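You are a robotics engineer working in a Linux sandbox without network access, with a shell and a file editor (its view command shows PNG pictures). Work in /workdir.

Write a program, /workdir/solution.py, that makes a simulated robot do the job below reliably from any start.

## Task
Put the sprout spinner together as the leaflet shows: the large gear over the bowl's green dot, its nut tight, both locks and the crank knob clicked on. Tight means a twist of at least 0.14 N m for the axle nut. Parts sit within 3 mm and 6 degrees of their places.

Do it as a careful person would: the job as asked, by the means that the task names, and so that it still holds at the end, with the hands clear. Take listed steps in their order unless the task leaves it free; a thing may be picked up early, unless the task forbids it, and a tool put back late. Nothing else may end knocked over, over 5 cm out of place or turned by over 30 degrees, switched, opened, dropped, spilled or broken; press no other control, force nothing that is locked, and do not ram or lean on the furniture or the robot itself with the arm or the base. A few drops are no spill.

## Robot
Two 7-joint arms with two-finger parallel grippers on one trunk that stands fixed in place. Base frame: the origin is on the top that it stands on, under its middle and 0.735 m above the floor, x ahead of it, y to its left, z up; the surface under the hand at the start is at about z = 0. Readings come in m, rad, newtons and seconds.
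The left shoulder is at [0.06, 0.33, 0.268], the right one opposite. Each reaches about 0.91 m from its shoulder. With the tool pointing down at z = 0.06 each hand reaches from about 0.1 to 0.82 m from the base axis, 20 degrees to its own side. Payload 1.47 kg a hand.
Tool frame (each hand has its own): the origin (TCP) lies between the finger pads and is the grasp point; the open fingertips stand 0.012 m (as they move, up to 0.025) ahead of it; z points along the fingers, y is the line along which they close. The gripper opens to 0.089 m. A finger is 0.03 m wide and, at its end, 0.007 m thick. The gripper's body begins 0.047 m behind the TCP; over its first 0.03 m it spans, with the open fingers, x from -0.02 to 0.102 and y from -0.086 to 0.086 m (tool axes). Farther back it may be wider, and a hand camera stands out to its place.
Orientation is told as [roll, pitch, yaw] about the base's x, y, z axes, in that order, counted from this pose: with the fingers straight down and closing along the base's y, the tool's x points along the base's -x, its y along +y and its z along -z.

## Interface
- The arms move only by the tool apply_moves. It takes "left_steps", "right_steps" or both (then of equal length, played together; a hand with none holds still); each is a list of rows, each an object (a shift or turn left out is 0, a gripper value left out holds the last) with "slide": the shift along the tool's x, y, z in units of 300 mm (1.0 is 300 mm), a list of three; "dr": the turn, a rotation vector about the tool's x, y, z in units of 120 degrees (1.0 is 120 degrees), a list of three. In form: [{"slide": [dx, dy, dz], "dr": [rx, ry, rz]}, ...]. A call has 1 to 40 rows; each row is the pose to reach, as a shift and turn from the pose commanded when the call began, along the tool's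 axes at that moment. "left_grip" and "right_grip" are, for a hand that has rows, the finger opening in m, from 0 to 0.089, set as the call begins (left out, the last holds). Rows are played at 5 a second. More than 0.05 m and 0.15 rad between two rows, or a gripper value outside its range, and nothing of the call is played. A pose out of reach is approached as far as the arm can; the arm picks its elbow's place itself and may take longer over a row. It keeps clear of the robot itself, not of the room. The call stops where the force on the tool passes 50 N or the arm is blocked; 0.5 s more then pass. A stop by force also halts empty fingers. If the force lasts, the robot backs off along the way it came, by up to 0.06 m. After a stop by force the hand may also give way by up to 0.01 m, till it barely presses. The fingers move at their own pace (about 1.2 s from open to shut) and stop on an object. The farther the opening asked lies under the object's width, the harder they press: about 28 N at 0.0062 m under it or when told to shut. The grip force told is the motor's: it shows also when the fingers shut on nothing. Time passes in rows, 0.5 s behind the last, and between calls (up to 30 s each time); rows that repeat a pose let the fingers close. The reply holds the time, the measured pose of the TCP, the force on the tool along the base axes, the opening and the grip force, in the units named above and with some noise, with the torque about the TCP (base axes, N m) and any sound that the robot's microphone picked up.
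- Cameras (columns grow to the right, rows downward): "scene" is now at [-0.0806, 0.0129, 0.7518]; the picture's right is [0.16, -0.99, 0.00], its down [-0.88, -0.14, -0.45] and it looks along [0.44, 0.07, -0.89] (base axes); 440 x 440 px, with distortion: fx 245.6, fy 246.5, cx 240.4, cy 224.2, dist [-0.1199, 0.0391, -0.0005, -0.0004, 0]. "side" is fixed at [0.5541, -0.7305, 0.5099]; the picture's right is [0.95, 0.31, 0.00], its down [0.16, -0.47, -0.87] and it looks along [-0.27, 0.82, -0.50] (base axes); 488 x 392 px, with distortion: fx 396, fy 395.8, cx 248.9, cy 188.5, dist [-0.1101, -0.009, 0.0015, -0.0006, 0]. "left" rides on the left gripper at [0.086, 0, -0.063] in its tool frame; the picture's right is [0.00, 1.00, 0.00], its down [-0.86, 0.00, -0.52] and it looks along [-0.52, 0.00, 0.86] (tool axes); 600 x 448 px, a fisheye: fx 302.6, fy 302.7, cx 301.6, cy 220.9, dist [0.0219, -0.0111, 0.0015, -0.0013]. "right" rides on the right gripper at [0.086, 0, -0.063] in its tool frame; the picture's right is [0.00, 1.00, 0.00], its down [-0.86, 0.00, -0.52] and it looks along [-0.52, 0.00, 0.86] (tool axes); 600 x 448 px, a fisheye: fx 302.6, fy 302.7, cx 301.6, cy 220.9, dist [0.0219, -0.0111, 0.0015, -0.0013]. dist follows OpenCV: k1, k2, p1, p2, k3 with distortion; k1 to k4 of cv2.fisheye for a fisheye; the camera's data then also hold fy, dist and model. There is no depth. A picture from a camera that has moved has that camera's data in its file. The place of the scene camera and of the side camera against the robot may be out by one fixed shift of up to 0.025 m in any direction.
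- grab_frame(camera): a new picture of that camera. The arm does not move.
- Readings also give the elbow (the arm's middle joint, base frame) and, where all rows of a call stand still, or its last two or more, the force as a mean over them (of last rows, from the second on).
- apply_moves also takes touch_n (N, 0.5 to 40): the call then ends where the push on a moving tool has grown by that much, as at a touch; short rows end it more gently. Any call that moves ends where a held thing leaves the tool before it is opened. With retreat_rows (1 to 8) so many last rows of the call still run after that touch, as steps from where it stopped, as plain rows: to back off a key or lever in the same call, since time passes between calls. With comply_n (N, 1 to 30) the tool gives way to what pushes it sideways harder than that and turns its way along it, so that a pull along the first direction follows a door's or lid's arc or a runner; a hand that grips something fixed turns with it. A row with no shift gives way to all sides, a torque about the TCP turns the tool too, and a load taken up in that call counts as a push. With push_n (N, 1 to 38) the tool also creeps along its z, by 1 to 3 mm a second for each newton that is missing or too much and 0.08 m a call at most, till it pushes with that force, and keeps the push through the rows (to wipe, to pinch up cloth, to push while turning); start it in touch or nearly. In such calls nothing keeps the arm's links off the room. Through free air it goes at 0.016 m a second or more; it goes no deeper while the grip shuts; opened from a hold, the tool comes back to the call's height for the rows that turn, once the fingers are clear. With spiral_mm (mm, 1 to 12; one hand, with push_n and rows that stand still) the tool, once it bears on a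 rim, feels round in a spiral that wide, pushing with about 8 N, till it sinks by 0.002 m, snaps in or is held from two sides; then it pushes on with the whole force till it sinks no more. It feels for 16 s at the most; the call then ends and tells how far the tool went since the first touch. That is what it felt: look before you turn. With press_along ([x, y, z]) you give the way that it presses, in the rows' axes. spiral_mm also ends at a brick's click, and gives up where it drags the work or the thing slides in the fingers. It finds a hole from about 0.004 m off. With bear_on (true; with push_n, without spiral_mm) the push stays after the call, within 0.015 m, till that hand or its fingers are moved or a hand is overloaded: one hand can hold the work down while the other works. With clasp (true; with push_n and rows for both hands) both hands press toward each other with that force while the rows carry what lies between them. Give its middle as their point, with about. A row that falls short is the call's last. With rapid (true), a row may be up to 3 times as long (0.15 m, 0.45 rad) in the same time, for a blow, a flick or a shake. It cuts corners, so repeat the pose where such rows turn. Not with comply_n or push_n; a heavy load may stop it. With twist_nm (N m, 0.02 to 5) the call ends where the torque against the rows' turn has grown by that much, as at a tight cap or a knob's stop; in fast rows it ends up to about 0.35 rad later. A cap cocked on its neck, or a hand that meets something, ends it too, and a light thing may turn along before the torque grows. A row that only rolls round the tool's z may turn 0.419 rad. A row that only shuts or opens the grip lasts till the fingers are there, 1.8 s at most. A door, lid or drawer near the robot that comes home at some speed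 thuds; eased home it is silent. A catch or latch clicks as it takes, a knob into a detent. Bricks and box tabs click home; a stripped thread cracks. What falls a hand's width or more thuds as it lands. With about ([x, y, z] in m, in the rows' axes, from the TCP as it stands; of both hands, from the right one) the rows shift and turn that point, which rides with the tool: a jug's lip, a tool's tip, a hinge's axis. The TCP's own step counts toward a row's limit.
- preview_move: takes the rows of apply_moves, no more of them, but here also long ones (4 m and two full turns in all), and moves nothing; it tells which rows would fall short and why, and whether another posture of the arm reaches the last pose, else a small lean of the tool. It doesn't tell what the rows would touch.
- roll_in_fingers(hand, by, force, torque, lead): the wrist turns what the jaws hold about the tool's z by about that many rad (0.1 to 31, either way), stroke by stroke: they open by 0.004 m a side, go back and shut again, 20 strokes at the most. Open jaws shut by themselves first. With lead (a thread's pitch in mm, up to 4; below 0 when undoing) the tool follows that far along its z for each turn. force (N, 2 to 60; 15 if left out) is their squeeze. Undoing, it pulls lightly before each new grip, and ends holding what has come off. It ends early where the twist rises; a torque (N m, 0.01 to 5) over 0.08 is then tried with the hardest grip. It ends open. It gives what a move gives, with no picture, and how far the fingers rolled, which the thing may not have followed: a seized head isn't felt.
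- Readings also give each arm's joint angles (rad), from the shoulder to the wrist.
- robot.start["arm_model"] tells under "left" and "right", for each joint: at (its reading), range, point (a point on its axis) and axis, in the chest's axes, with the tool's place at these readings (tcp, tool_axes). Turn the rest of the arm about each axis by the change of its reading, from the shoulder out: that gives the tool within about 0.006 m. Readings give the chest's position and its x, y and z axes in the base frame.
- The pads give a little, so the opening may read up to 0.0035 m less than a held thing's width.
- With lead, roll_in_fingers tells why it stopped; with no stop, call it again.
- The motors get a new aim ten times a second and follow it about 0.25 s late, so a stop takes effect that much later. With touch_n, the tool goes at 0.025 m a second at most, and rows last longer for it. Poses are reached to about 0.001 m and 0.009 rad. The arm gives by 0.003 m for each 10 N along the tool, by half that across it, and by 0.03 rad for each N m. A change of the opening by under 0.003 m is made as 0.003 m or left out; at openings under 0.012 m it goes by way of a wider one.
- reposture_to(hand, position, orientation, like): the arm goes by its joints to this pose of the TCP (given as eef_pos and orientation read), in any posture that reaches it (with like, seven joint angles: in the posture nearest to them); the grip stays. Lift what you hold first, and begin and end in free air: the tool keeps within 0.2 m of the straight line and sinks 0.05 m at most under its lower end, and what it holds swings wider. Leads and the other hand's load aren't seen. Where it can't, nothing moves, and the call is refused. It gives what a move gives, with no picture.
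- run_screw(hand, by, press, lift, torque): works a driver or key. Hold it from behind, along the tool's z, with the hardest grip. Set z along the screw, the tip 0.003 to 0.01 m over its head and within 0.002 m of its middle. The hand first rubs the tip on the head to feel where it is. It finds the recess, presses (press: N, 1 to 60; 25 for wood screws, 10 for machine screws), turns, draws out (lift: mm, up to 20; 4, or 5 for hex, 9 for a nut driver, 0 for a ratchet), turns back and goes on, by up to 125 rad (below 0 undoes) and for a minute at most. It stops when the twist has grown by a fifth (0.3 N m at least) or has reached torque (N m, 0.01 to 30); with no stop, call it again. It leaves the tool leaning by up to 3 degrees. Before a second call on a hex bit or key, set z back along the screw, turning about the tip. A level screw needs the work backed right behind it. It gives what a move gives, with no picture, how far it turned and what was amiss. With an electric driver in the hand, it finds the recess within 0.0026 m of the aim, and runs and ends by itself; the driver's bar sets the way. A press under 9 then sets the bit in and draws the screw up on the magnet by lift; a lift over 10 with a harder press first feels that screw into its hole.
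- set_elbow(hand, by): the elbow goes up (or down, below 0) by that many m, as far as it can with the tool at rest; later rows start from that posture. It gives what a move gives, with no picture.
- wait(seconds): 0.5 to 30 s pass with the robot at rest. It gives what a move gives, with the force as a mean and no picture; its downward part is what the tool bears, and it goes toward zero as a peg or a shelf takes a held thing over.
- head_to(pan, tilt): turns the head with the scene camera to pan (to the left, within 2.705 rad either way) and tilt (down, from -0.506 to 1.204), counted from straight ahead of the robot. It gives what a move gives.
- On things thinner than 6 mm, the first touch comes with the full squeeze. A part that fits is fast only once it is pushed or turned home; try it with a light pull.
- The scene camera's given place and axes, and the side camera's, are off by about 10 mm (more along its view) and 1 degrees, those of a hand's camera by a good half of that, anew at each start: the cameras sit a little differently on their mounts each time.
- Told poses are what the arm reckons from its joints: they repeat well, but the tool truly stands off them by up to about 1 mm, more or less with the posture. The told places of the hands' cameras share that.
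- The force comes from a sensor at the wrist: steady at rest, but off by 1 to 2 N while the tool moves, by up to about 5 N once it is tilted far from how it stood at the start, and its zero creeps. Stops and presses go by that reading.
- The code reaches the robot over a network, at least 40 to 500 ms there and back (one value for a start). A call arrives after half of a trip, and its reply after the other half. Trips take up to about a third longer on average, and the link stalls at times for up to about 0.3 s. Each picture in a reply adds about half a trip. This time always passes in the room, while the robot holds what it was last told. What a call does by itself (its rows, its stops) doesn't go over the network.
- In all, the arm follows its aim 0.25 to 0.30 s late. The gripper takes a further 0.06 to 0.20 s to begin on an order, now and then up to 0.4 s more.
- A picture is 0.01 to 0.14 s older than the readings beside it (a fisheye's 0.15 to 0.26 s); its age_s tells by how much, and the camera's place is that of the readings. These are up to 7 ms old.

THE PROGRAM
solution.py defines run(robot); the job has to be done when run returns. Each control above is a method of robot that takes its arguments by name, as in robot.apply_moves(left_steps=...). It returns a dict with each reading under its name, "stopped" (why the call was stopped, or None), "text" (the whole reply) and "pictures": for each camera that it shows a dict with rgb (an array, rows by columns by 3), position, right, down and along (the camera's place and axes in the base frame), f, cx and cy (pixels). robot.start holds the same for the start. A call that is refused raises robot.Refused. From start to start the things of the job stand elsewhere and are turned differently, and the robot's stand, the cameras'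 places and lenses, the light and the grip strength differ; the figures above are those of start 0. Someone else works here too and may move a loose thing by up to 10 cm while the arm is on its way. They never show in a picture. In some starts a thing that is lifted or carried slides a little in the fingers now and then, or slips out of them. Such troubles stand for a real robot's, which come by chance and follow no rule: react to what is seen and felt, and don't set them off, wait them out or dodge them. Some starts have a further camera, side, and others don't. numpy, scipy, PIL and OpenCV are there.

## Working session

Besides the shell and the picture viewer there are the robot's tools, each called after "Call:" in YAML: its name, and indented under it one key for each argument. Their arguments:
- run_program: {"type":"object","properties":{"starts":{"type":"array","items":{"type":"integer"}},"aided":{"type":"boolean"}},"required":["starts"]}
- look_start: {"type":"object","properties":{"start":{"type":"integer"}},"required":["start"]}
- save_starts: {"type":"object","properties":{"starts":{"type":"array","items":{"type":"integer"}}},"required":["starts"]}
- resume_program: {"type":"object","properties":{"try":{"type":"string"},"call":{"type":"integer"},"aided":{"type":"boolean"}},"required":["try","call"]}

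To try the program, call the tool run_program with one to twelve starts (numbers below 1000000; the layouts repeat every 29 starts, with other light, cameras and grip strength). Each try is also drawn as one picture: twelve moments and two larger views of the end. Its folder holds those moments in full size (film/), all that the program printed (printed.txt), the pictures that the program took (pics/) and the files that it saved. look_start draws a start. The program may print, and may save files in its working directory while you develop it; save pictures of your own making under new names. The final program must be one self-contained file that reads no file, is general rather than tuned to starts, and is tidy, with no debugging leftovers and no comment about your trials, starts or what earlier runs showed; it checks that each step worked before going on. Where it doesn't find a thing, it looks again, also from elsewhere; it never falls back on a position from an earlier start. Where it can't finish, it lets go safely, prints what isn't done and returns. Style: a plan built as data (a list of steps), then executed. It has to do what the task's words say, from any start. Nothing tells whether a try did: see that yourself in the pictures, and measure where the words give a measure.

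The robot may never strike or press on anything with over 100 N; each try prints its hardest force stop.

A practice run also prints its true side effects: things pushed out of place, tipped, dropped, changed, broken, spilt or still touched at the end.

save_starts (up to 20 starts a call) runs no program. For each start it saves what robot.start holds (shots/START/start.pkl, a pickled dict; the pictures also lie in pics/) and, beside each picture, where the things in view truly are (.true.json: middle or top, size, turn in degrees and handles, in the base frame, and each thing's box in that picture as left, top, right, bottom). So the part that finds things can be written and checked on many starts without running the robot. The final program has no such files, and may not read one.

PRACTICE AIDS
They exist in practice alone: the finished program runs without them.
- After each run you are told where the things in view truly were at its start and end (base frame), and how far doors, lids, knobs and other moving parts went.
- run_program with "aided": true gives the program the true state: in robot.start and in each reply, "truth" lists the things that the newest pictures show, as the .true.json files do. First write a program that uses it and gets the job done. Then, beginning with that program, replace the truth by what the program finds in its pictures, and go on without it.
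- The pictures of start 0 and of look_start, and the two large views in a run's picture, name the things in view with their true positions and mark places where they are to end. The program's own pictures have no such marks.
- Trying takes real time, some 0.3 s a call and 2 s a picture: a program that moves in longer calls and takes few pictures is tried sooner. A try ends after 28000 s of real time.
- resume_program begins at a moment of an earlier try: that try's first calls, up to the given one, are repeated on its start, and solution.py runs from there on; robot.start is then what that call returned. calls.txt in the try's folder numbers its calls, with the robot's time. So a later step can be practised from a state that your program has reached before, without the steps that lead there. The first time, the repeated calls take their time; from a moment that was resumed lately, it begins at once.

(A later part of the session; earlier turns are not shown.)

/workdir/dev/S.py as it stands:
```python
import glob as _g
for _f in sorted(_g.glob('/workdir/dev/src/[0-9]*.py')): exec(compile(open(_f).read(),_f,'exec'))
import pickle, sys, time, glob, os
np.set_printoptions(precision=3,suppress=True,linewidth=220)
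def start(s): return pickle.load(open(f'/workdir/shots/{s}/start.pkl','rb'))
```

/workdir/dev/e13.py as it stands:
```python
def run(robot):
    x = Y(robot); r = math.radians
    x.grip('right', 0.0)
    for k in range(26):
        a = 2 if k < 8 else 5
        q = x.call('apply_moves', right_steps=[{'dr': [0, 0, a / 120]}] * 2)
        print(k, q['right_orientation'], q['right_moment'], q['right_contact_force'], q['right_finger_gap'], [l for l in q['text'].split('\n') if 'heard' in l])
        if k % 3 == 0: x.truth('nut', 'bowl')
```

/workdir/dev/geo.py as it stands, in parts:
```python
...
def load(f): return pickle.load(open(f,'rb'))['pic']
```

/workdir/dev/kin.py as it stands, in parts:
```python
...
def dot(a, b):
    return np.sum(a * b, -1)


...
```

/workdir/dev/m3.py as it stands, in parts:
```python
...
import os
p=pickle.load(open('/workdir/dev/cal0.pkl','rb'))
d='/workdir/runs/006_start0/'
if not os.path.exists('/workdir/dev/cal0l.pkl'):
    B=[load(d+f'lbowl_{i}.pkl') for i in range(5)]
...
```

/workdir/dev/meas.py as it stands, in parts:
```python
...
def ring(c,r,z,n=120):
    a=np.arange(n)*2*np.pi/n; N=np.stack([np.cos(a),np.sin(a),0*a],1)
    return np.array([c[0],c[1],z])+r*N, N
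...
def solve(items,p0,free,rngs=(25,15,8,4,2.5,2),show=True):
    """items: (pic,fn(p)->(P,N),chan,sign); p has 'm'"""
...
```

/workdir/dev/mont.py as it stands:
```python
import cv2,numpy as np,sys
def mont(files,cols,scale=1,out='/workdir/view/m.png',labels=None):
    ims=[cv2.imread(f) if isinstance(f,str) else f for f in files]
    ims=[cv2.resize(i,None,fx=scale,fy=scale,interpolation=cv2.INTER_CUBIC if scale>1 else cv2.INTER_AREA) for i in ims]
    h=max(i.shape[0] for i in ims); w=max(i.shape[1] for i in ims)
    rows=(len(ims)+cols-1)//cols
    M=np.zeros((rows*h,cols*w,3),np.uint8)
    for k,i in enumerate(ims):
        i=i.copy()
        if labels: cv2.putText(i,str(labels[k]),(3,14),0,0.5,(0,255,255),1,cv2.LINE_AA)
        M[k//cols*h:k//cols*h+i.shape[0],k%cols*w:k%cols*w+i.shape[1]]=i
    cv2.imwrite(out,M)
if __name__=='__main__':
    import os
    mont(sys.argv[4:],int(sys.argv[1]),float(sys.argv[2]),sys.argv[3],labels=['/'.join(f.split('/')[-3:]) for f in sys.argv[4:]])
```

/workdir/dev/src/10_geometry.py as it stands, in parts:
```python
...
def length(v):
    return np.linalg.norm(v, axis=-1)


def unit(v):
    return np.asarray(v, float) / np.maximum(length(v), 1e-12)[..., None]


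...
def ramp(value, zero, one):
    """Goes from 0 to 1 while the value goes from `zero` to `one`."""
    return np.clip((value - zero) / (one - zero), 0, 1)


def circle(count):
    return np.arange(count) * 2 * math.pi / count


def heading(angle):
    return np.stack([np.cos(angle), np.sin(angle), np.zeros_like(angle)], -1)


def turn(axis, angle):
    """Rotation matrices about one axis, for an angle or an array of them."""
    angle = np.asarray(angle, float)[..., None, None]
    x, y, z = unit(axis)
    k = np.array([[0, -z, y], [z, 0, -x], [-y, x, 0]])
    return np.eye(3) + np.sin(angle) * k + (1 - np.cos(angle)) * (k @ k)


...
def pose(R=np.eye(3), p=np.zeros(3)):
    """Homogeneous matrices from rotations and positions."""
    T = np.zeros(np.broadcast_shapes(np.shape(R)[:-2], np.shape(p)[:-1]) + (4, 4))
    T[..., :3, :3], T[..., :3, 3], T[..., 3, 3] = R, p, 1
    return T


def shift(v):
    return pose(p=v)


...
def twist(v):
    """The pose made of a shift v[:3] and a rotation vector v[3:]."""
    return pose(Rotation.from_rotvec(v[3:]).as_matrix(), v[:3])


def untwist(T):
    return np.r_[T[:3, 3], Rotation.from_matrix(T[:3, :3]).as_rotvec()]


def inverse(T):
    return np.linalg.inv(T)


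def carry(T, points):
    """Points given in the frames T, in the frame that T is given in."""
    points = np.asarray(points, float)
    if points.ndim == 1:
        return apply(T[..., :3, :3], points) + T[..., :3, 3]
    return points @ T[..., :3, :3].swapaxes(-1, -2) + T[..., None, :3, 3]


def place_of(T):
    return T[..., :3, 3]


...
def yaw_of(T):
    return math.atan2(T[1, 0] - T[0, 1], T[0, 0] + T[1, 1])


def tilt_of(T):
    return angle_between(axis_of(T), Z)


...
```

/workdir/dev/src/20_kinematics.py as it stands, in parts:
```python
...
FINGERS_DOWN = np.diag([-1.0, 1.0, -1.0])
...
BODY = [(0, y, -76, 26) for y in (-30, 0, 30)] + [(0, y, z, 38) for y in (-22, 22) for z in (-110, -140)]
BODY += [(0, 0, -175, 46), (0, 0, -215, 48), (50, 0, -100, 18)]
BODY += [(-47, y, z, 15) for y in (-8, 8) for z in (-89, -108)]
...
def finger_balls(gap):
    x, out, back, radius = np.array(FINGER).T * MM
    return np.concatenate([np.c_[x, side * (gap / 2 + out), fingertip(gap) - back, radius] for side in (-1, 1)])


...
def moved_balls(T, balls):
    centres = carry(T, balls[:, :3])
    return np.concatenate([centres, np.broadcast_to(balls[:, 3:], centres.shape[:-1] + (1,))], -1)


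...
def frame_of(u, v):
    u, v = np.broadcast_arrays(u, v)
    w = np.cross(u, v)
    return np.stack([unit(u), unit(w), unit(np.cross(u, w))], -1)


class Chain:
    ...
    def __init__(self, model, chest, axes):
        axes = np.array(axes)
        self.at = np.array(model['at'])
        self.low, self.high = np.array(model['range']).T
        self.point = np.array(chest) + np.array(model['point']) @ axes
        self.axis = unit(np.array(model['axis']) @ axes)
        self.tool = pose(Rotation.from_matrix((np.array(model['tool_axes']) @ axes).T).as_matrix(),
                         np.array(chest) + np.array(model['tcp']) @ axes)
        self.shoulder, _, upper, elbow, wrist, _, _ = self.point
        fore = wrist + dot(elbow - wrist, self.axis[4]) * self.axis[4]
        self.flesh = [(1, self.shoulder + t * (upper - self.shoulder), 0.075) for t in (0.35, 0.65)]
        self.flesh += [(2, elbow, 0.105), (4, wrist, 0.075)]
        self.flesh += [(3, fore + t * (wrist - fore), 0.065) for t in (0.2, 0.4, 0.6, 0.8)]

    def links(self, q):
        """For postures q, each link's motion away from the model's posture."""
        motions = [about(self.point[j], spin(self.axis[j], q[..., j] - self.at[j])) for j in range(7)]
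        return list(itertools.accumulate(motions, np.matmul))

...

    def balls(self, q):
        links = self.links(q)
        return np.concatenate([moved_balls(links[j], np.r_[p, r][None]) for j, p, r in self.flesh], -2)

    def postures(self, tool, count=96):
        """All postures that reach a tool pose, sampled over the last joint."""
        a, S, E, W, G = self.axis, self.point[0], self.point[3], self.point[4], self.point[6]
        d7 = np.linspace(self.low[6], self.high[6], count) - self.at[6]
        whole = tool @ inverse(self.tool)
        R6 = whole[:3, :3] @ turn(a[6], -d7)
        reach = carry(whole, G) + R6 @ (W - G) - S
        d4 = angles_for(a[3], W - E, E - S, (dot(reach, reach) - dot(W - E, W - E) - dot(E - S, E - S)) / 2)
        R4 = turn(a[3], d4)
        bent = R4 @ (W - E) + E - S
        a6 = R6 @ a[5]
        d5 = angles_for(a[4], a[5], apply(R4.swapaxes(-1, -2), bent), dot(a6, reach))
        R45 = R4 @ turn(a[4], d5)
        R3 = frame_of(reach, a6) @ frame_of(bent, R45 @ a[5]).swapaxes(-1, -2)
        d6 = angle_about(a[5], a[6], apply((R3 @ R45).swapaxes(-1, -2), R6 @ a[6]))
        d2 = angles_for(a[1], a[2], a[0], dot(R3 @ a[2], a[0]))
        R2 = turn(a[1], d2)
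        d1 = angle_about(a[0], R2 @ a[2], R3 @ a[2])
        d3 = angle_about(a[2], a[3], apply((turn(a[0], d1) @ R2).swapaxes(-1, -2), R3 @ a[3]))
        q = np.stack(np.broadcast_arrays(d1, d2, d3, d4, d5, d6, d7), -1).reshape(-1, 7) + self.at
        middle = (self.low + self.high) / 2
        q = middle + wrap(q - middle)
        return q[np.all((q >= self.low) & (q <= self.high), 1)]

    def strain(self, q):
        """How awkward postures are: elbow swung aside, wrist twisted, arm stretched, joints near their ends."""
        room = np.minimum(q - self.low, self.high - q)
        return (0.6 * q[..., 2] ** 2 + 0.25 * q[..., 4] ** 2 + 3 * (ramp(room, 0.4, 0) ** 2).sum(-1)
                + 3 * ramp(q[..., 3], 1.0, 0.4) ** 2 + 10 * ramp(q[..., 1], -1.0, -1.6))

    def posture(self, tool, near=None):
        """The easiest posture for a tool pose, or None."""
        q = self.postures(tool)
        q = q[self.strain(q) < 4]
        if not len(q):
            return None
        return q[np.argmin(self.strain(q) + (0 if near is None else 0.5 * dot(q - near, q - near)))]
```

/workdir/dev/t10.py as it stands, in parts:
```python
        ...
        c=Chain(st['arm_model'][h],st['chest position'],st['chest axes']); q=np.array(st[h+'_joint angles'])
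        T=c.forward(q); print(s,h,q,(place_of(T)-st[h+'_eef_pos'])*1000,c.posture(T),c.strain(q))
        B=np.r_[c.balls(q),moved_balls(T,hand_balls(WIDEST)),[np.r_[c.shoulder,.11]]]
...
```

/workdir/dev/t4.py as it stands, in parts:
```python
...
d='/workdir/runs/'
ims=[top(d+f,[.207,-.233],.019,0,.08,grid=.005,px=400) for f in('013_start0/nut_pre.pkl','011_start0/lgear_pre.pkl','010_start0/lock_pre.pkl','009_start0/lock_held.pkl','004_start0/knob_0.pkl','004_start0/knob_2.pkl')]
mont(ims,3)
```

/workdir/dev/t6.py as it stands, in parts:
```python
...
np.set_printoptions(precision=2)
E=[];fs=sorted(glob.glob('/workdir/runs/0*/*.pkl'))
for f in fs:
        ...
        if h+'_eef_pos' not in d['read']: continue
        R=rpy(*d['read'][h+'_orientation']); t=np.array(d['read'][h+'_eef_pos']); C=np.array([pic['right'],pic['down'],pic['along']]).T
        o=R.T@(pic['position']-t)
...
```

View /workdir/view/m.png

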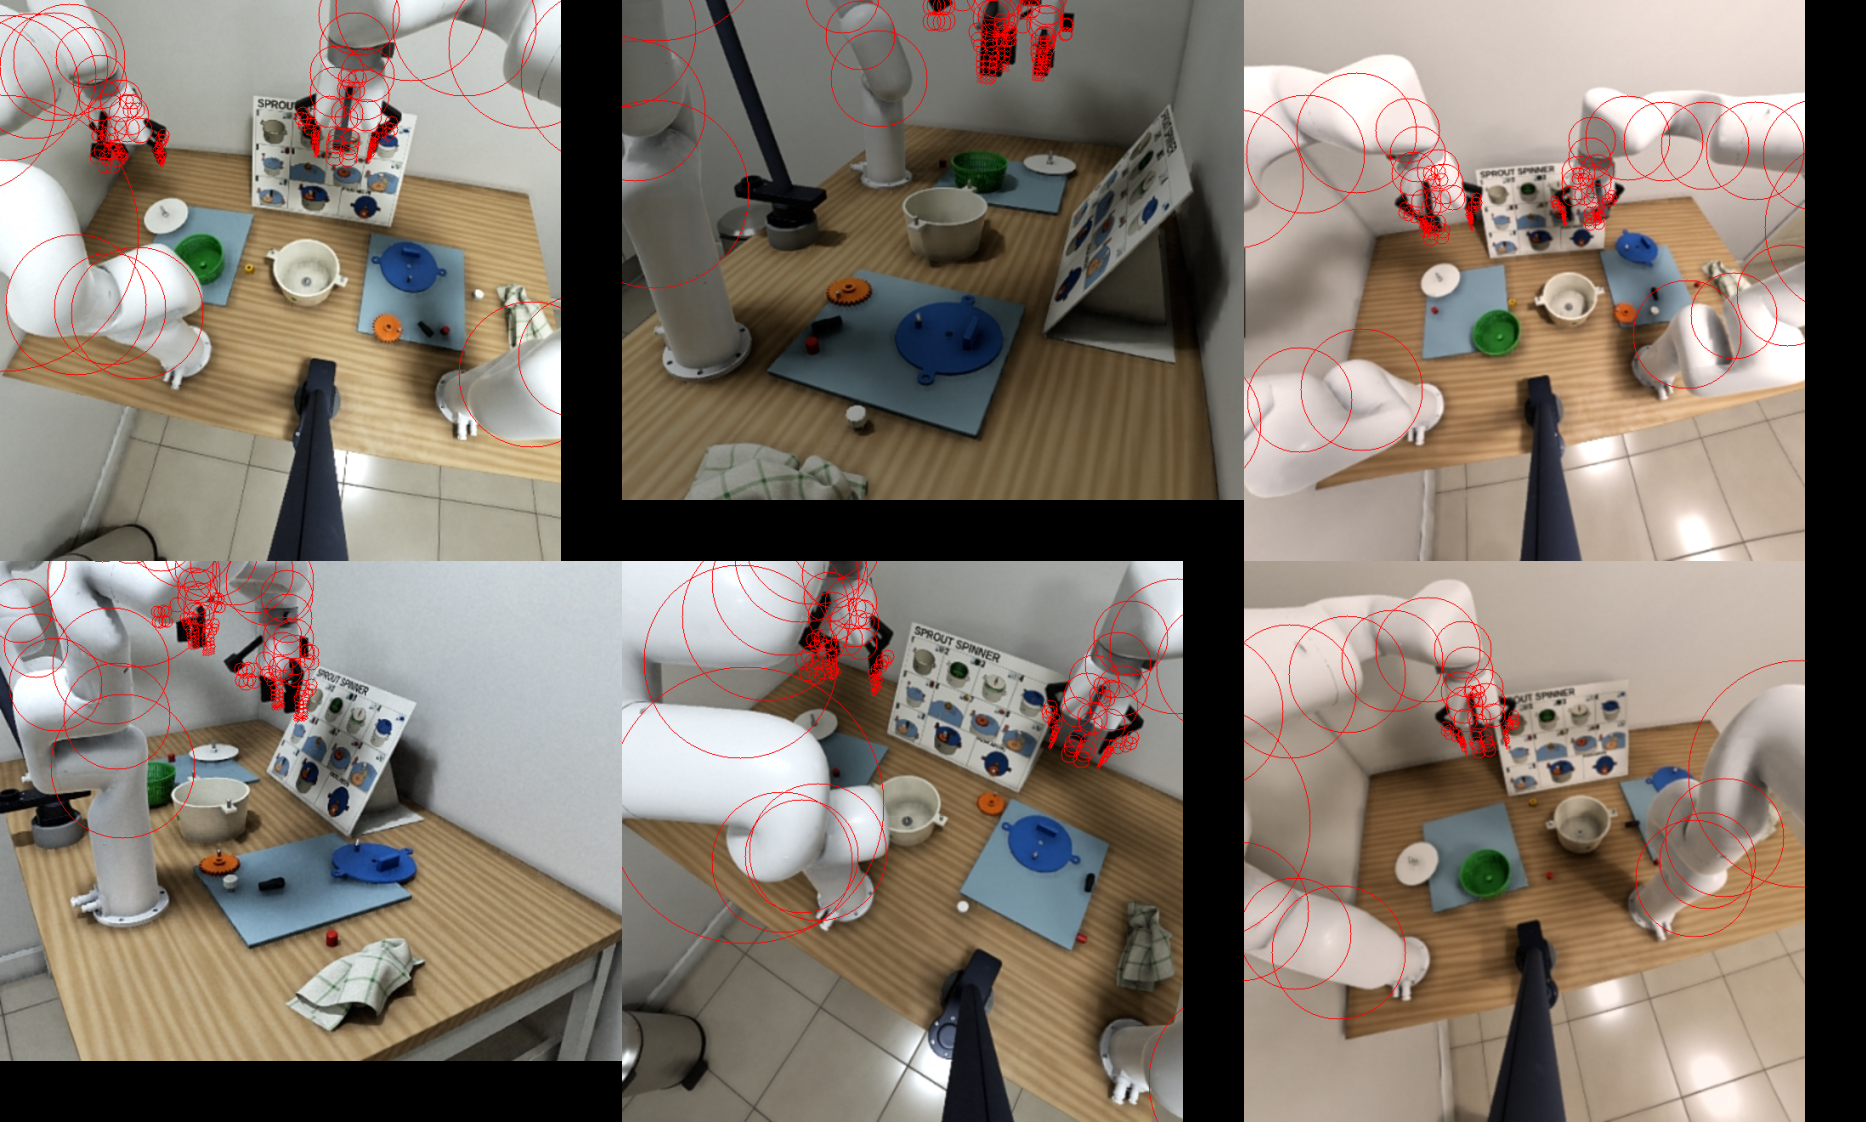

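```bash
cd /workdir/dev/src
python3 - <<'E'
s=open('20_kinematics.py').read()
s=s.replace("BODY += [(0, 0, -175, 46), (0, 0, -215, 48), (50, 0, -100, 18)]","BODY += [(0, 0, -175, 46), (0, 0, -215, 48), (0, 0, -255, 50), (50, 0, -100, 18)]")
a=s.index("        self.flesh = [(1,"); b=s.index("    def links(self")
s=s[:a]+'''        side = 0.075 * self.axis[1]
        self.column = np.array([[*self.shoulder[:2], z, 0.058] for z in np.linspace(0.03, self.shoulder[2], 7)])
        self.inner = [(1, self.shoulder + side, 0.065), (1, self.shoulder + 0.3 * (upper - self.shoulder) + side, 0.06)]
        self.inner += [(1, self.shoulder + t * (upper - self.shoulder), 0.062) for t in (0, 0.45, 0.7)]
        self.outer = [(2, elbow, 0.1), (4, wrist, 0.085)]
        self.outer += [(3, fore + t * (wrist - fore), 0.065) for t in (0.2, 0.4, 0.6, 0.8)]

'''+s[b:]
a=s.index("    def balls(self, q)"); b=s.index("        whole = tool @")
s=s[:a]+'''    def balls(self, q):
        """Balls that fill the upper arm, and balls that fill the arm from the elbow to the wrist."""
        links = self.links(q)
        return [np.concatenate([moved_balls(links[j], np.r_[p, r][None]) for j, p, r in group], -2)
                for group in (self.inner, self.outer)]

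    def postures(self, tool, last_joint):
        """All postures that reach a tool pose with one of the given angles of the last joint."""
        a, S, E, W, G = self.axis, self.point[0], self.point[3], self.point[4], self.point[6]
        d7 = last_joint - self.at[6]
'''+s[b:]
a=s.index("    def posture(self, tool")
s=s[:a]+'''    def posture(self, tool, near=None):
        """The easiest posture for a tool pose, or None."""
        best, last_joint = None, np.linspace(self.low[6], self.high[6], 96)
        for _ in range(2):
            q = self.postures(tool, last_joint)
            q = q[self.strain(q) < 4]
            if not len(q):
                break
            best = q[np.argmin(self.strain(q) + (0 if near is None else 0.5 * dot(q - near, q - near)))]
            if abs(best[2]) < 0.3:
                break
            last_joint = best[6] + np.linspace(-0.06, 0.06, 41)
        return best
'''
open('20_kinematics.py','w').write(s)
E
cat > 30_parts.py <<'E'
# ---------------------------------------------------------------- the parts

@dataclass(frozen=True)
class Ring:
    """A sharp circular edge on a part's upper face (lower face if `facing` is -1), in millimetres."""
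    z: float
    r: float
    at: tuple = (0, 0)
    facing: int = 1


@dataclass(frozen=True, eq=False)
class Kind:
    """The shape of a part, upright as in the finished spinner, with the origin in the middle of its foot."""
    name: str
    colour: str
    solids: tuple
    rings: tuple = ()
    metal: tuple = ()
    toothed: bool = False

    @functools.cached_property
    def skin(self):
        """Points on the part's edges, as balls without a size."""
        points = np.concatenate([s.rims[0].reshape(-1, 3) for s in self.solids + self.metal])
        return np.c_[points, np.zeros(len(points))]

    @functools.cached_property
    def height(self):
        return max(s.z[1] for s in self.solids) * MM

    @functools.cached_property
    def middle(self):
        return Z * self.height / 2

    @functools.cached_property
    def radius(self):
        return max(max(s.r) for s in self.solids) * MM

    @functools.cached_property
    def extent(self):
        return length(self.skin[:, :3] - self.middle).max()

    def distance(self, points):
        return np.min([s.distance(points) for s in self.solids + self.metal], 0)


EARS = ((92, 0), (-92, 0))
AXLE = (0, -48)
CRANK = (25, 0)

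BOWL = Kind('bowl', 'white',
            (rod(0, 85.5, 64, 79, wall=5.3), *[rod(79.5, 85.5, 0.5, at=(x, 0), core=(12, 11)) for x in (-90, 90)]),
            rings=(Ring(85.5, 79), Ring(85.5, 73.7)),
            metal=tuple(rod(85.5, 103, 3.75, at=ear) for ear in EARS))
BASKET = Kind('basket', 'green', (rod(0, 60, 56, 67, wall=4), rod(0, 4, 56), rod(0, 32, 8.8)),
              rings=(Ring(60, 67),))
DISC = Kind('drive disc', 'white', (rod(6, 10, 67), rod(0, 6, 60), rod(10, 21, 7)),
            rings=(Ring(10, 67),), metal=(rod(21, 46, 4.5),))
LID = Kind('lid', 'blue',
           (rod(0, 4, 79), rod(4, 29, 1, at=(0, 33), core=(24, 5)), rod(4, 19.5, 4.8, at=AXLE),
            *[rod(0, 4, 11, at=ear) for ear in EARS], rod(0, 4, 0.5, core=(88, 8.5))),
           rings=(Ring(4, 79), *[Ring(4, 4.7, ear) for ear in EARS]), metal=(rod(19.5, 29, 2.8, at=AXLE),))
LOCK = Kind('lock', 'red', (rod(0, 20, 9),), rings=(Ring(20, 8.5), Ring(0, 9, facing=-1), Ring(0, 4.5, facing=-1)))
SMALL_GEAR = Kind('small gear', 'yellow', (rod(0, 12, 14.5), rod(12, 19, 9.3)),
                  rings=(Ring(19, 9.3), Ring(19, 4.5), Ring(0, 5, facing=-1)), toothed=True)
LARGE_GEAR = Kind('large gear', 'orange', (rod(0, 11.5, 37.3), rod(11.5, 14.5, 11.3)),
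                  rings=(Ring(14.5, 11.3), Ring(14.5, 5.2)), metal=(rod(11.5, 21, 3, at=CRANK),), toothed=True)
NUT = Kind('nut', 'white', (rod(12, 26, 12.5), rod(0, 12, 6.75)),
           rings=(Ring(26, 12), Ring(12, 12, facing=-1), Ring(0, 6.75, facing=-1), Ring(0, 3.3, facing=-1)))
KNOB = Kind('knob', 'black', (rod(0, 14, 6.75), rod(14, 30, 6.75, 9.5), rod(30, 39, 9.5), rod(39, 44, 9.5, 6.5)))


@dataclass(eq=False)
class Thing:
    kind: Kind
    pose: np.ndarray

    @property
    def middle(self):
        return carry(self.pose, self.kind.middle)
E
cat > 40_views.py <<'E'
# ---------------------------------------------------------------- pictures

WOOD = np.array([0.21, -0.27])
CHROMA_BINS = np.arange(-1, 1.01, 0.02)

# How much a pixel has each colour, from its log red/green (a) and log blue/green (b) against a grey thing.
COLOURS = {
    'wood': lambda a, b: ramp(a, 0.07, 0.12) * ramp(a, 0.55, 0.42) * ramp(b, -0.08, -0.14) * ramp(b, -0.72, -0.6),
    'board': lambda a, b: ramp(b - a, 0.14, 0.22) * ramp(b - a, 0.85, 0.65) * ramp(b, -0.02, 0.04),
    'blue': lambda a, b: ramp(b - a, 0.55, 0.95) * ramp(b, 0.15, 0.3),
    'green': lambda a, b: ramp(np.maximum(a, b), -0.1, -0.3),
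    'yellow': lambda a, b: ramp(b + 0.6 * a, -0.35, -0.6) * ramp(a, -0.1, 0.05),
    'orange': lambda a, b: ramp(a, 0.38, 0.6) * ramp(b, -0.25, -0.45) * ramp(a + 0.4 * b, 0, 0.15),
    'red': lambda a, b: ramp(a, 0.35, 0.7) * ramp(b + 0.25 * a, -0.2, 0.05),
    'white': lambda a, b: ramp(a, 0.16, 0.07) * ramp(b - a, 0.24, 0.1) * ramp(a, -0.18, -0.1),
}


@dataclass(eq=False)
class Camera:
    """What has been learnt about a camera: how it sits off its told place, and its colour cast."""
    mount: np.ndarray = field(default_factory=pose)
    table_colours: np.ndarray = field(default_factory=lambda: np.zeros((len(CHROMA_BINS) - 1,) * 2))

    @property
    def cast(self):
        peak = np.unravel_index(ndimage.gaussian_filter(self.table_colours, 2).argmax(), self.table_colours.shape)
        return CHROMA_BINS[list(peak)] + 0.01 - WOOD


def sample(image, uv):
    uv = np.asarray(uv, np.float32)
    flat = uv.reshape(-1, uv.shape[-2], 2)
    values = cv2.remap(image, flat[..., 0], flat[..., 1], cv2.INTER_LINEAR)
    return values.reshape(uv.shape[:-1] + image.shape[2:])


def disk(radius):
    return cv2.getStructuringElement(cv2.MORPH_ELLIPSE, (2 * round(radius) + 1,) * 2)


class View:
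    """One picture, with the robot's own limbs masked out."""

    def __init__(self, picture, camera, robot_balls):
        self.camera, self.lens = camera, {k: v for k, v in picture.items() if k != 'rgb'}
        axes = Rotation.from_matrix(np.array([picture[k] for k in ('right', 'down', 'along')]).T)
        self.told = pose(axes.as_matrix(), picture['position'])
        self.fisheye = picture.get('model') == 'fisheye'
        self.rgb = picture['rgb']
        self.seen = np.ones(self.rgb.shape[:2], np.float32)
        self.maps = {}
        self.mask(robot_balls)

    def mask(self, balls):
        rows, columns = np.indices(self.seen.shape)
        off_centre = np.hypot(columns - self.lens['cx'], rows - self.lens['cy']) / self.lens['f']
        if self.fisheye:
            self.seen[(off_centre > 1.07) | (rows > 0.86 * len(rows))] = 0
        local = carry(inverse(self.frame), balls[:, :3])
        ahead = local[:, 2] > np.maximum(1.5 * balls[:, 3], 0.4 * length(local))
        sizes = 1.2 * self.lens['f'] * balls[:, 3] / (length(local) if self.fisheye else local[:, 2]) + 2
        for (u, v), size in zip(self.project(balls[ahead, :3]), sizes[ahead]):
            cv2.circle(self.seen, (round(u), round(v)), round(size), 0, -1)
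        self.seen = cv2.erode(self.seen, disk(2), borderValue=0)

    @property
    def frame(self):
        return self.told @ self.camera.mount

    @property
    def eye(self):
        return place_of(self.frame)

    def project(self, points):
        local = (points - self.eye) @ self.frame[:3, :3]
        aside = np.maximum(length(local[..., :2]), 1e-9)
        angle, k = np.arctan2(aside, local[..., 2]), self.lens['dist']
        if self.fisheye:
            radius = angle * np.polyval([k[3], k[2], k[1], k[0], 1], np.minimum(angle, 1.3) ** 2)
        else:
            slope = np.tan(np.minimum(angle, 1.5))
            radius = slope * np.polyval([k[4], k[1], k[0], 1], np.minimum(slope, 1.3) ** 2)
        focal, centre = [self.lens['f'], self.lens['fy']], [self.lens['cx'], self.lens['cy']]
        return local[..., :2] * (radius / aside)[..., None] * focal + centre

    def scale(self, point):
        """Pixels per metre at a point."""
        return self.lens['f'] / length(point - self.eye)

    def sees(self, points):
        return sample(self.seen, self.project(np.atleast_2d(points))) > 0.99

    @functools.cached_property
    def log_rgb(self):
        return np.log(cv2.GaussianBlur(self.rgb.astype(np.float32), (0, 0), 0.8) + 4)

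    @functools.cached_property
    def chroma(self):
        return self.log_rgb[..., ::2] - self.log_rgb[..., 1:2]

    @functools.cached_property
    def tone(self):
        """The picture on a scale on which an edge is about as strong in shade as in light."""
        return np.log(cv2.GaussianBlur(self.rgb.astype(np.float32), (0, 0), 0.7) + 30)

    def learn_cast(self, table_points):
        """Counts the warm colours on the table top; the commonest is the wood's."""
        chroma = sample(self.chroma, self.project(table_points))[self.sees(table_points)]
        warm = chroma[chroma[:, 0] - chroma[:, 1] > 0.3]
        self.camera.table_colours += np.histogram2d(*warm.T, [CHROMA_BINS] * 2)[0]

    def colour(self, name, closing=0):
        """A map from 0 to 1 of a colour, with notches up to `closing` pixels in radius filled."""
        if name not in self.maps:
            light = self.log_rgb.max(-1)
            black = ramp(cv2.morphologyEx(light, cv2.MORPH_BLACKHAT, np.ones((71, 71))), 0.5, 1.1) * ramp(light, 4.3, 3.8)
            if name == 'black':
                self.maps[name] = black
            else:
                a, b = np.moveaxis(self.chroma - self.camera.cast, -1, 0)
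                self.maps[name] = (COLOURS[name](a, b) * (1 - black * (name == 'white'))).astype(np.float32)
        return cv2.morphologyEx(self.maps[name], cv2.MORPH_CLOSE, disk(closing)) if closing else self.maps[name]

    def silhouette(self, solids, T, grow=0):
        mask = np.zeros(self.seen.shape, np.uint8)
        for solid in solids:
            uv = np.clip(self.project(carry(T, solid.rims[0].reshape(-1, 3))), -2000, 2000)
            cv2.fillConvexPoly(mask, cv2.convexHull((uv * 16).astype(np.int32)), 1, shift=4)
        return cv2.dilate(mask, disk(grow)) if grow else mask
E
cat > 50_fitting.py <<'E'
# ---------------------------------------------------------------- fitting shapes to pictures

PROFILE_STEP = 0.5
NO_EDGE = 0.3


def solid_outline(solid, eye):
    """Points on a solid's outline as seen from the eye, and the stretch of outline that each stands for."""
    rims, outs = solid.rims
    facing = dot(outs + Z * (solid.r[0] - solid.r[1]) / (solid.z[1] - solid.z[0]), eye - rims[0])
    points, stretches = [], []
    for rim, end_shows in zip(rims, (eye[2] < rims[0, 0, 2], eye[2] > rims[1, 0, 2])):
        on_outline = (facing > 0) != end_shows
        points.append(rim[on_outline])
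        stretches.append((np.roll(rim, -1, 0) - np.roll(rim, 1, 0))[on_outline] / 2)
    count = math.ceil(math.sqrt(solid.z[1] - solid.z[0]))
    for i in np.flatnonzero((facing > 0) != np.roll(facing > 0, 1)):
        low, high = rims[:, i] + (rims[:, i - 1] - rims[:, i]) * facing[i] / (facing[i] - facing[i - 1])
        points.append(low + (high - low) * (np.arange(count)[:, None] + 0.5) / count)
        stretches.append(np.tile((high - low) / count, (count, 1)))
    return np.concatenate(points), np.concatenate(stretches)


def ring_outline(ring):
    outs = heading(circle(4 * math.ceil(2 + 1.5 * math.sqrt(ring.r))))
    return (ring.r * outs + [*ring.at, ring.z]) * MM, np.cross(Z, outs) * ring.r * MM * 2 * math.pi / len(outs)


class Edges:
    """Where a part at a given pose should show edges in a view, and where the picture has them."""

    def __init__(self, kind, T, view, visible, reach):
        eye = carry(inverse(T), view.eye)
        pieces = [(*solid_outline(s, eye), s.rims[0].mean((0, 1)), True) for s in kind.solids]
        pieces += [(*ring_outline(r), np.array([*r.at, r.z]) * MM, False)
                   for r in kind.rings if r.facing * unit(eye - Z * r.z * MM)[2] > 0.2]
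        points, stretches = (np.concatenate([piece[i] for piece in pieces]) for i in (0, 1))
        centres, outer = (np.concatenate([[piece[i]] * len(piece[0]) for piece in pieces if len(piece[0])]) for i in (2, 3))
        uv, ahead, inside = view.project(carry(T, np.stack([points, points + 0.01 * stretches, centres])))
        normal = unit((ahead - uv)[:, ::-1] * [1, -1])
        normal *= np.where(dot(normal, uv - inside) < 0, -1, 1)[:, None]
        covered = sample(view.silhouette(kind.solids, T), uv + 2 * normal) > 0
        keep = ~(outer & covered) & (sample(visible, uv) > 0.99)
        self.view, self.points = view, carry(T, points[keep])
        self.uv, self.normal, self.outer = uv[keep], normal[keep], outer[keep]
        self.pixels = 100 * length(ahead - uv)[keep]
        self.expected = 100 * length(ahead - uv)[~(outer & covered)].sum()
        if keep.any():
            self.search(kind, T, reach)

    def search(self, kind, T, reach):
        along = np.arange(-reach - 3, reach + 3.01, PROFILE_STEP)
        uv = self.uv[:, None] + along[:, None] * self.normal[:, None]
        aside = self.normal[:, None, ::-1] * [1, -1]
        tone = sum(sample(self.view.tone, uv + k * aside) for k in (-1.2, 0, 1.2)) / 3
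        slope = length(tone[:, 7:-5] - tone[:, 5:-7])
        closing = 4 * MM * self.view.scale(place_of(T)) if kind.toothed else 0
        colour = sample(self.view.colour(kind.colour, closing), uv)
        step = -ndimage.gaussian_filter1d(colour, 3, axis=1, order=1)[:, 6:-6] * 8
        sharp = slope / (slope + 0.12)
        outline = 0.8 * step if kind.toothed else sharp * (0.35 + 0.9 * np.maximum(step, -0.3))
        evidence = np.where(self.outer[:, None], outline, sharp)
        along, rows = along[6:-6], np.arange(len(uv))
        best = np.clip(np.argmax(evidence * np.exp(-0.5 * (along / reach) ** 2), 1), 1, len(along) - 2)
        before, peak, after = (evidence[rows, best + k] for k in (-1, 0, 1))
        between = np.clip(0.5 * (after - before) / np.maximum(2 * peak - before - after, 1e-6), -1, 1)
        self.offset = along[best] + PROFILE_STEP * between
        self.strength = np.maximum(peak, 0)
        self.match = self.strength * np.exp(-0.5 * (self.offset / 1.2) ** 2)

    def gradient(self):
        """Pixels that each edge point moves outward for each metre that it moves along the base axes."""
        moved = self.view.project(self.points + 1e-5 * np.eye(3)[:, None])
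        return dot(moved - self.uv, self.normal).T / 1e-5


@dataclass
class Fit:
    pose: np.ndarray
    quality: float = 0.0
    score: float = -math.inf
    share_seen: float = 0.0


def fit(kind, guess, views, slack, reaches=(6, 4, 3, 2, 2), axes=np.eye(3), hiders=(), camera=None):
    """Moves a part from the guess till its edges lie on those in the views.

    `slack` is how far it may be off along and about the axes, `reaches` how many pixels are searched in each round.
    A `camera`, if given, has its mount fitted too.
    """
    pivot = pose(axes, carry(guess, kind.middle))
    prior = np.r_[slack, [4 * MM] * 3, [0.01] * 3] ** -2.0
    state, result = np.r_[np.zeros(6), untwist(camera.mount) if camera else np.zeros(6)], Fit(guess)
    visible = [functools.reduce(lambda seen, thing: seen * (1 - view.silhouette(thing.kind.solids, thing.pose, 3)),
                                hiders, view.seen) for view in views]
    for reach in reaches:
        edges = [Edges(kind, result.pose, view, mask, reach) for view, mask in zip(views, visible)]
        found = [e for e in edges if len(e.points)]
        if not found:
            return Fit(guess)
        jacobian = []
        for e in found:
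            g, frame = e.gradient(), e.view.frame
            own = np.c_[g @ axes, np.cross(e.points - carry(result.pose, kind.middle), g) @ axes]
            mount = -np.c_[g @ frame[:3, :3], np.cross(e.points - e.view.eye, g) @ frame[:3, :3]]
            jacobian.append(np.c_[own, mount * (e.view.camera is camera)])
        jacobian = np.concatenate(jacobian)
        offset, strength, pixels, match = (np.concatenate([getattr(e, name) for e in found])
                                           for name in ('offset', 'strength', 'pixels', 'match'))
        change = np.zeros(12)
        for spread in (reach, reach / 2.5, reach / 5):
            weight = strength ** 2 * pixels / 3 / (1 + ((offset - jacobian @ change) / spread) ** 2)
            change = np.linalg.solve(jacobian.T * weight @ jacobian + np.diag(prior),
                                     jacobian.T * weight @ offset - prior * state)
        state += change
        if camera:
            camera.mount = twist(state[6:])
        result = Fit(pivot @ twist(state[:6]) @ inverse(pivot) @ guess, match @ pixels / pixels.sum(),
                     (match - NO_EDGE) @ pixels, pixels.sum() / sum(e.expected for e in edges))
    return result
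E
cd ..; cat > vz.py <<'E'
from S import *
from mont import mont
CAL=pickle.load(open('/workdir/dev/cal0.pkl','rb')); CALL=pickle.load(open('/workdir/dev/cal0l.pkl','rb'))
GRID=np.array([[x,y,0] for x in np.arange(.1,.5,.01) for y in np.arange(-.6,.6,.01)])
CAMS={'right':Camera(twist(CAL['m'])),'left':Camera(twist(CALL['m']))}
def rpy(r): return Rotation.from_euler('xyz',r).as_matrix()@FINGERS_DOWN
def oldview(f):
    d=pickle.load(open('/workdir/runs/'+f+'.pkl','rb')); r=d['read']; p=d['pic']
    h=min(('left','right'),key=lambda h:length(np.array(r[h+'_eef_pos'])-p['position']))
    T=pose(rpy(r[h+'_orientation']),r[h+'_eef_pos'])
    v=View(p,CAMS[h],moved_balls(T,finger_balls(r[h+'_finger_gap']))); v.learn_cast(GRID); v.tool=T; v.name=f; v.truth=d['truth']
    return v
def draw(v,kind,T,size=460,half=None,gam=.7,extra=None):
    c=v.project(carry(T,kind.middle)); half=half or max(kind.extent*v.scale(carry(T,kind.middle))*1.25,20); k=size/2/half
    M=np.array([[k,0,size/2-k*c[0]],[0,k,size/2-k*c[1]]])
    im=cv2.warpAffine(v.rgb[:,:,::-1],M,(size,size),flags=cv2.INTER_CUBIC).astype(np.float32)
    im=np.ascontiguousarray((255*np.clip(im/max(np.percentile(im,99.5),1),0,1)**gam).astype(np.uint8))
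    e=Edges(kind,T,v,v.seen,2)
    if len(e.points):
        for p,m,o in zip(e.uv,e.match,e.outer):
            q=M@np.r_[p,1]; cv2.circle(im,tuple(int(x*16) for x in q),24,(0,255,0) if m>NO_EDGE else (255,0,255),-1,cv2.LINE_AA,4)
    for s in kind.metal:
        for p in v.project(carry(T,s.rims[0].reshape(-1,3))):
            q=M@np.r_[p,1]; cv2.circle(im,tuple(int(x*16) for x in q),12,(255,255,0),-1,cv2.LINE_AA,4)
    if extra: cv2.putText(im,extra,(3,size-6),0,.45,(0,255,255),1,cv2.LINE_AA)
    return im
def up(x,y,z,yaw): return pose(turn(Z,yaw*DEG),[x,y,z])
FREE=np.array([5*MM]*3+[.1,.1,.1])
SETS={'bowl':(BOWL,up(.293,.073,0,-105),['004_start0/bowl_%d'%i for i in range(4)]+['005_start0/c%02d'%i for i in (5,7,10,12)]),
 'lid':(LID,up(.385,-.193,.01,-92),['004_start0/lid_%d'%i for i in range(4)]),
 'basket':(BASKET,up(.290,.355,.01,76),['004_start0/basket_%d'%i for i in range(3)]+['008_start0/basket_pre']),
 'disc':(DISC,up(.438,.525,.01,-84),['004_start0/disc_%d'%i for i in range(4)]),
 'lock':(LOCK,up(.212,-.284,.01,0),['004_start0/lock_%d'%i for i in range(3)]+['010_start0/lock_pre']),
 'sgear':(SMALL_GEAR,up(.304,.230,0,0),['004_start0/sgear_%d'%i for i in range(2)]+['011_start0/sgear_pre']),
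 'lgear':(LARGE_GEAR,up(.198,-.144,.01,-102),['004_start0/lgear_%d'%i for i in range(3)]+['011_start0/lgear_pre']),
 'nut':(NUT,up(.326,-.377,0,0),['004_start0/nut_%d'%i for i in range(3)]+['012_start0/nut_pre']),
 'knob':(KNOB,pose(frame_of(np.array([.669,.743,0]),Z)[:,[1,2,0]]*[1,-1,-1],[.208,-.236,.0195])@shift(-Z*.022),['004_start0/knob_%d'%i for i in range(3)])}
if __name__=='__main__':
    VS={n:[oldview(f) for f in fs] for n,(k,T,fs) in SETS.items()}
    print({h:c.cast for h,c in CAMS.items()})
    ims=[]
    for n in sys.argv[1:]:
        k,T,fs=SETS[n]; vs=VS[n]; t=time.time(); f=fit(k,T,vs,FREE)
        print(n,place_of(f.pose)*1000,'tilt',tilt_of(f.pose)/DEG,'yaw',yaw_of(f.pose)/DEG,'q',round(f.quality,2),round(f.score),round(f.share_seen,2),round(time.time()-t,2),'s')
        ims+=[draw(v,k,f.pose) for v in (vs+vs)[:4]]
    mont(ims,4)
E
python3 vz.py bowl lid basket disc
```

```text
{'right': array([-0.04, -0.06]), 'left': array([-0.04, -0.06])}
bowl [293.98   73.704   0.242] tilt 0.2864243340799919 yaw -105.10525201756884 q 0.63 6693 1.0 0.31 s
lid [ 386.341 -192.535    7.656] tilt 0.07425228370031922 yaw -92.346259715628 q 0.55 1844 1.0 0.16 s
basket [289.378 354.487   8.899] tilt 0.6480069450087098 yaw 75.84434614507188 q 0.56 1616 0.96 0.14 s
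disc [437.826 524.067   9.812] tilt 0.6703553641987632 yaw -83.93105977816103 q 0.72 2411 1.0 0.15 s
```

View /workdir/view/m.png

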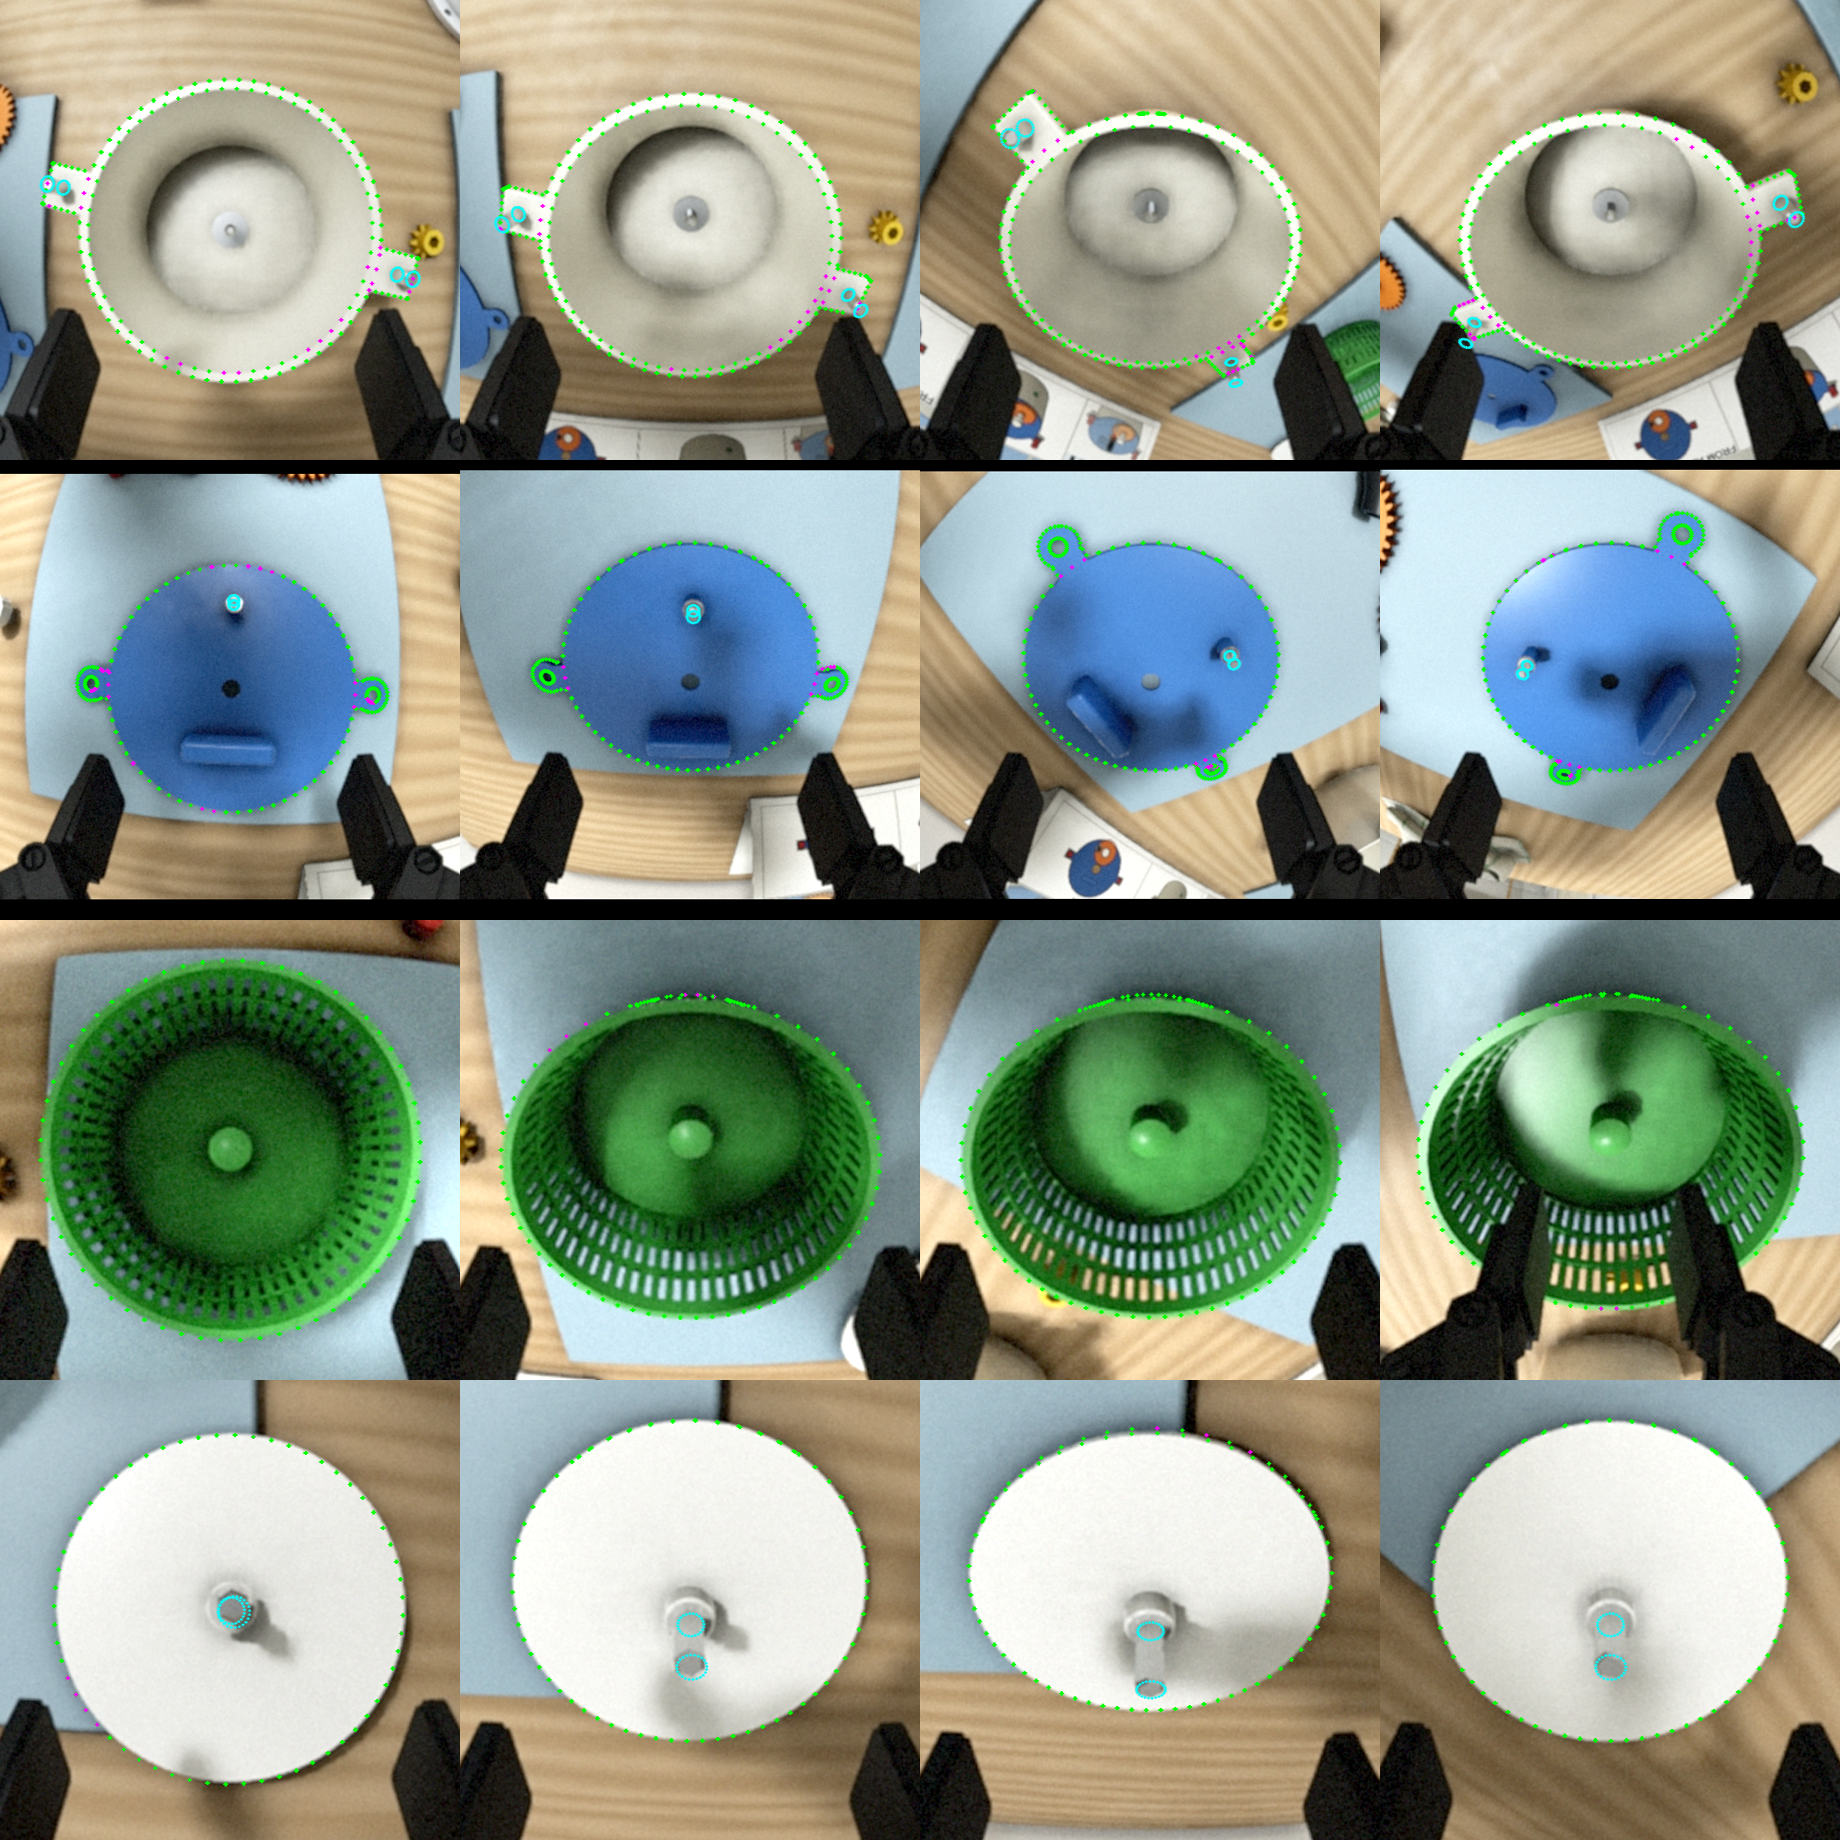

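```bash
cd /workdir/dev; sed -i 's/ims+=\[draw(v,k,f.pose) for v in (vs+vs)\[:4\]\]/ims+=[draw(v,k,f.pose,360) for v in (vs+vs)[:4]]/' vz.py; python3 vz.py lock sgear lgear nut knob
```

```text
{'right': array([-0.04, -0.06]), 'left': array([-0.04, -0.06])}
lock [ 212.591 -282.313    7.329] tilt 5.308884954347595 yaw 0.037067223589330976 q 0.64 386 1.0 0.15 s
sgear [305.586 229.55   -0.353] tilt 6.378194047223195 yaw -0.01347940644968291 q 0.49 164 1.0 0.17 s
lgear [ 197.455 -145.222    8.726] tilt 8.276629379251567 yaw -101.96720774419788 q 0.27 -95 1.0 0.29 s
nut [ 327.985 -376.28    -2.419] tilt 3.2319649122416916 yaw -0.015087561607222948 q 0.58 432 1.0 0.13 s
knob [ 224.074 -219.601   19.962] tilt 93.62574203622147 yaw -42.45797408800439 q 0.6 274 1.0 0.08 s
```

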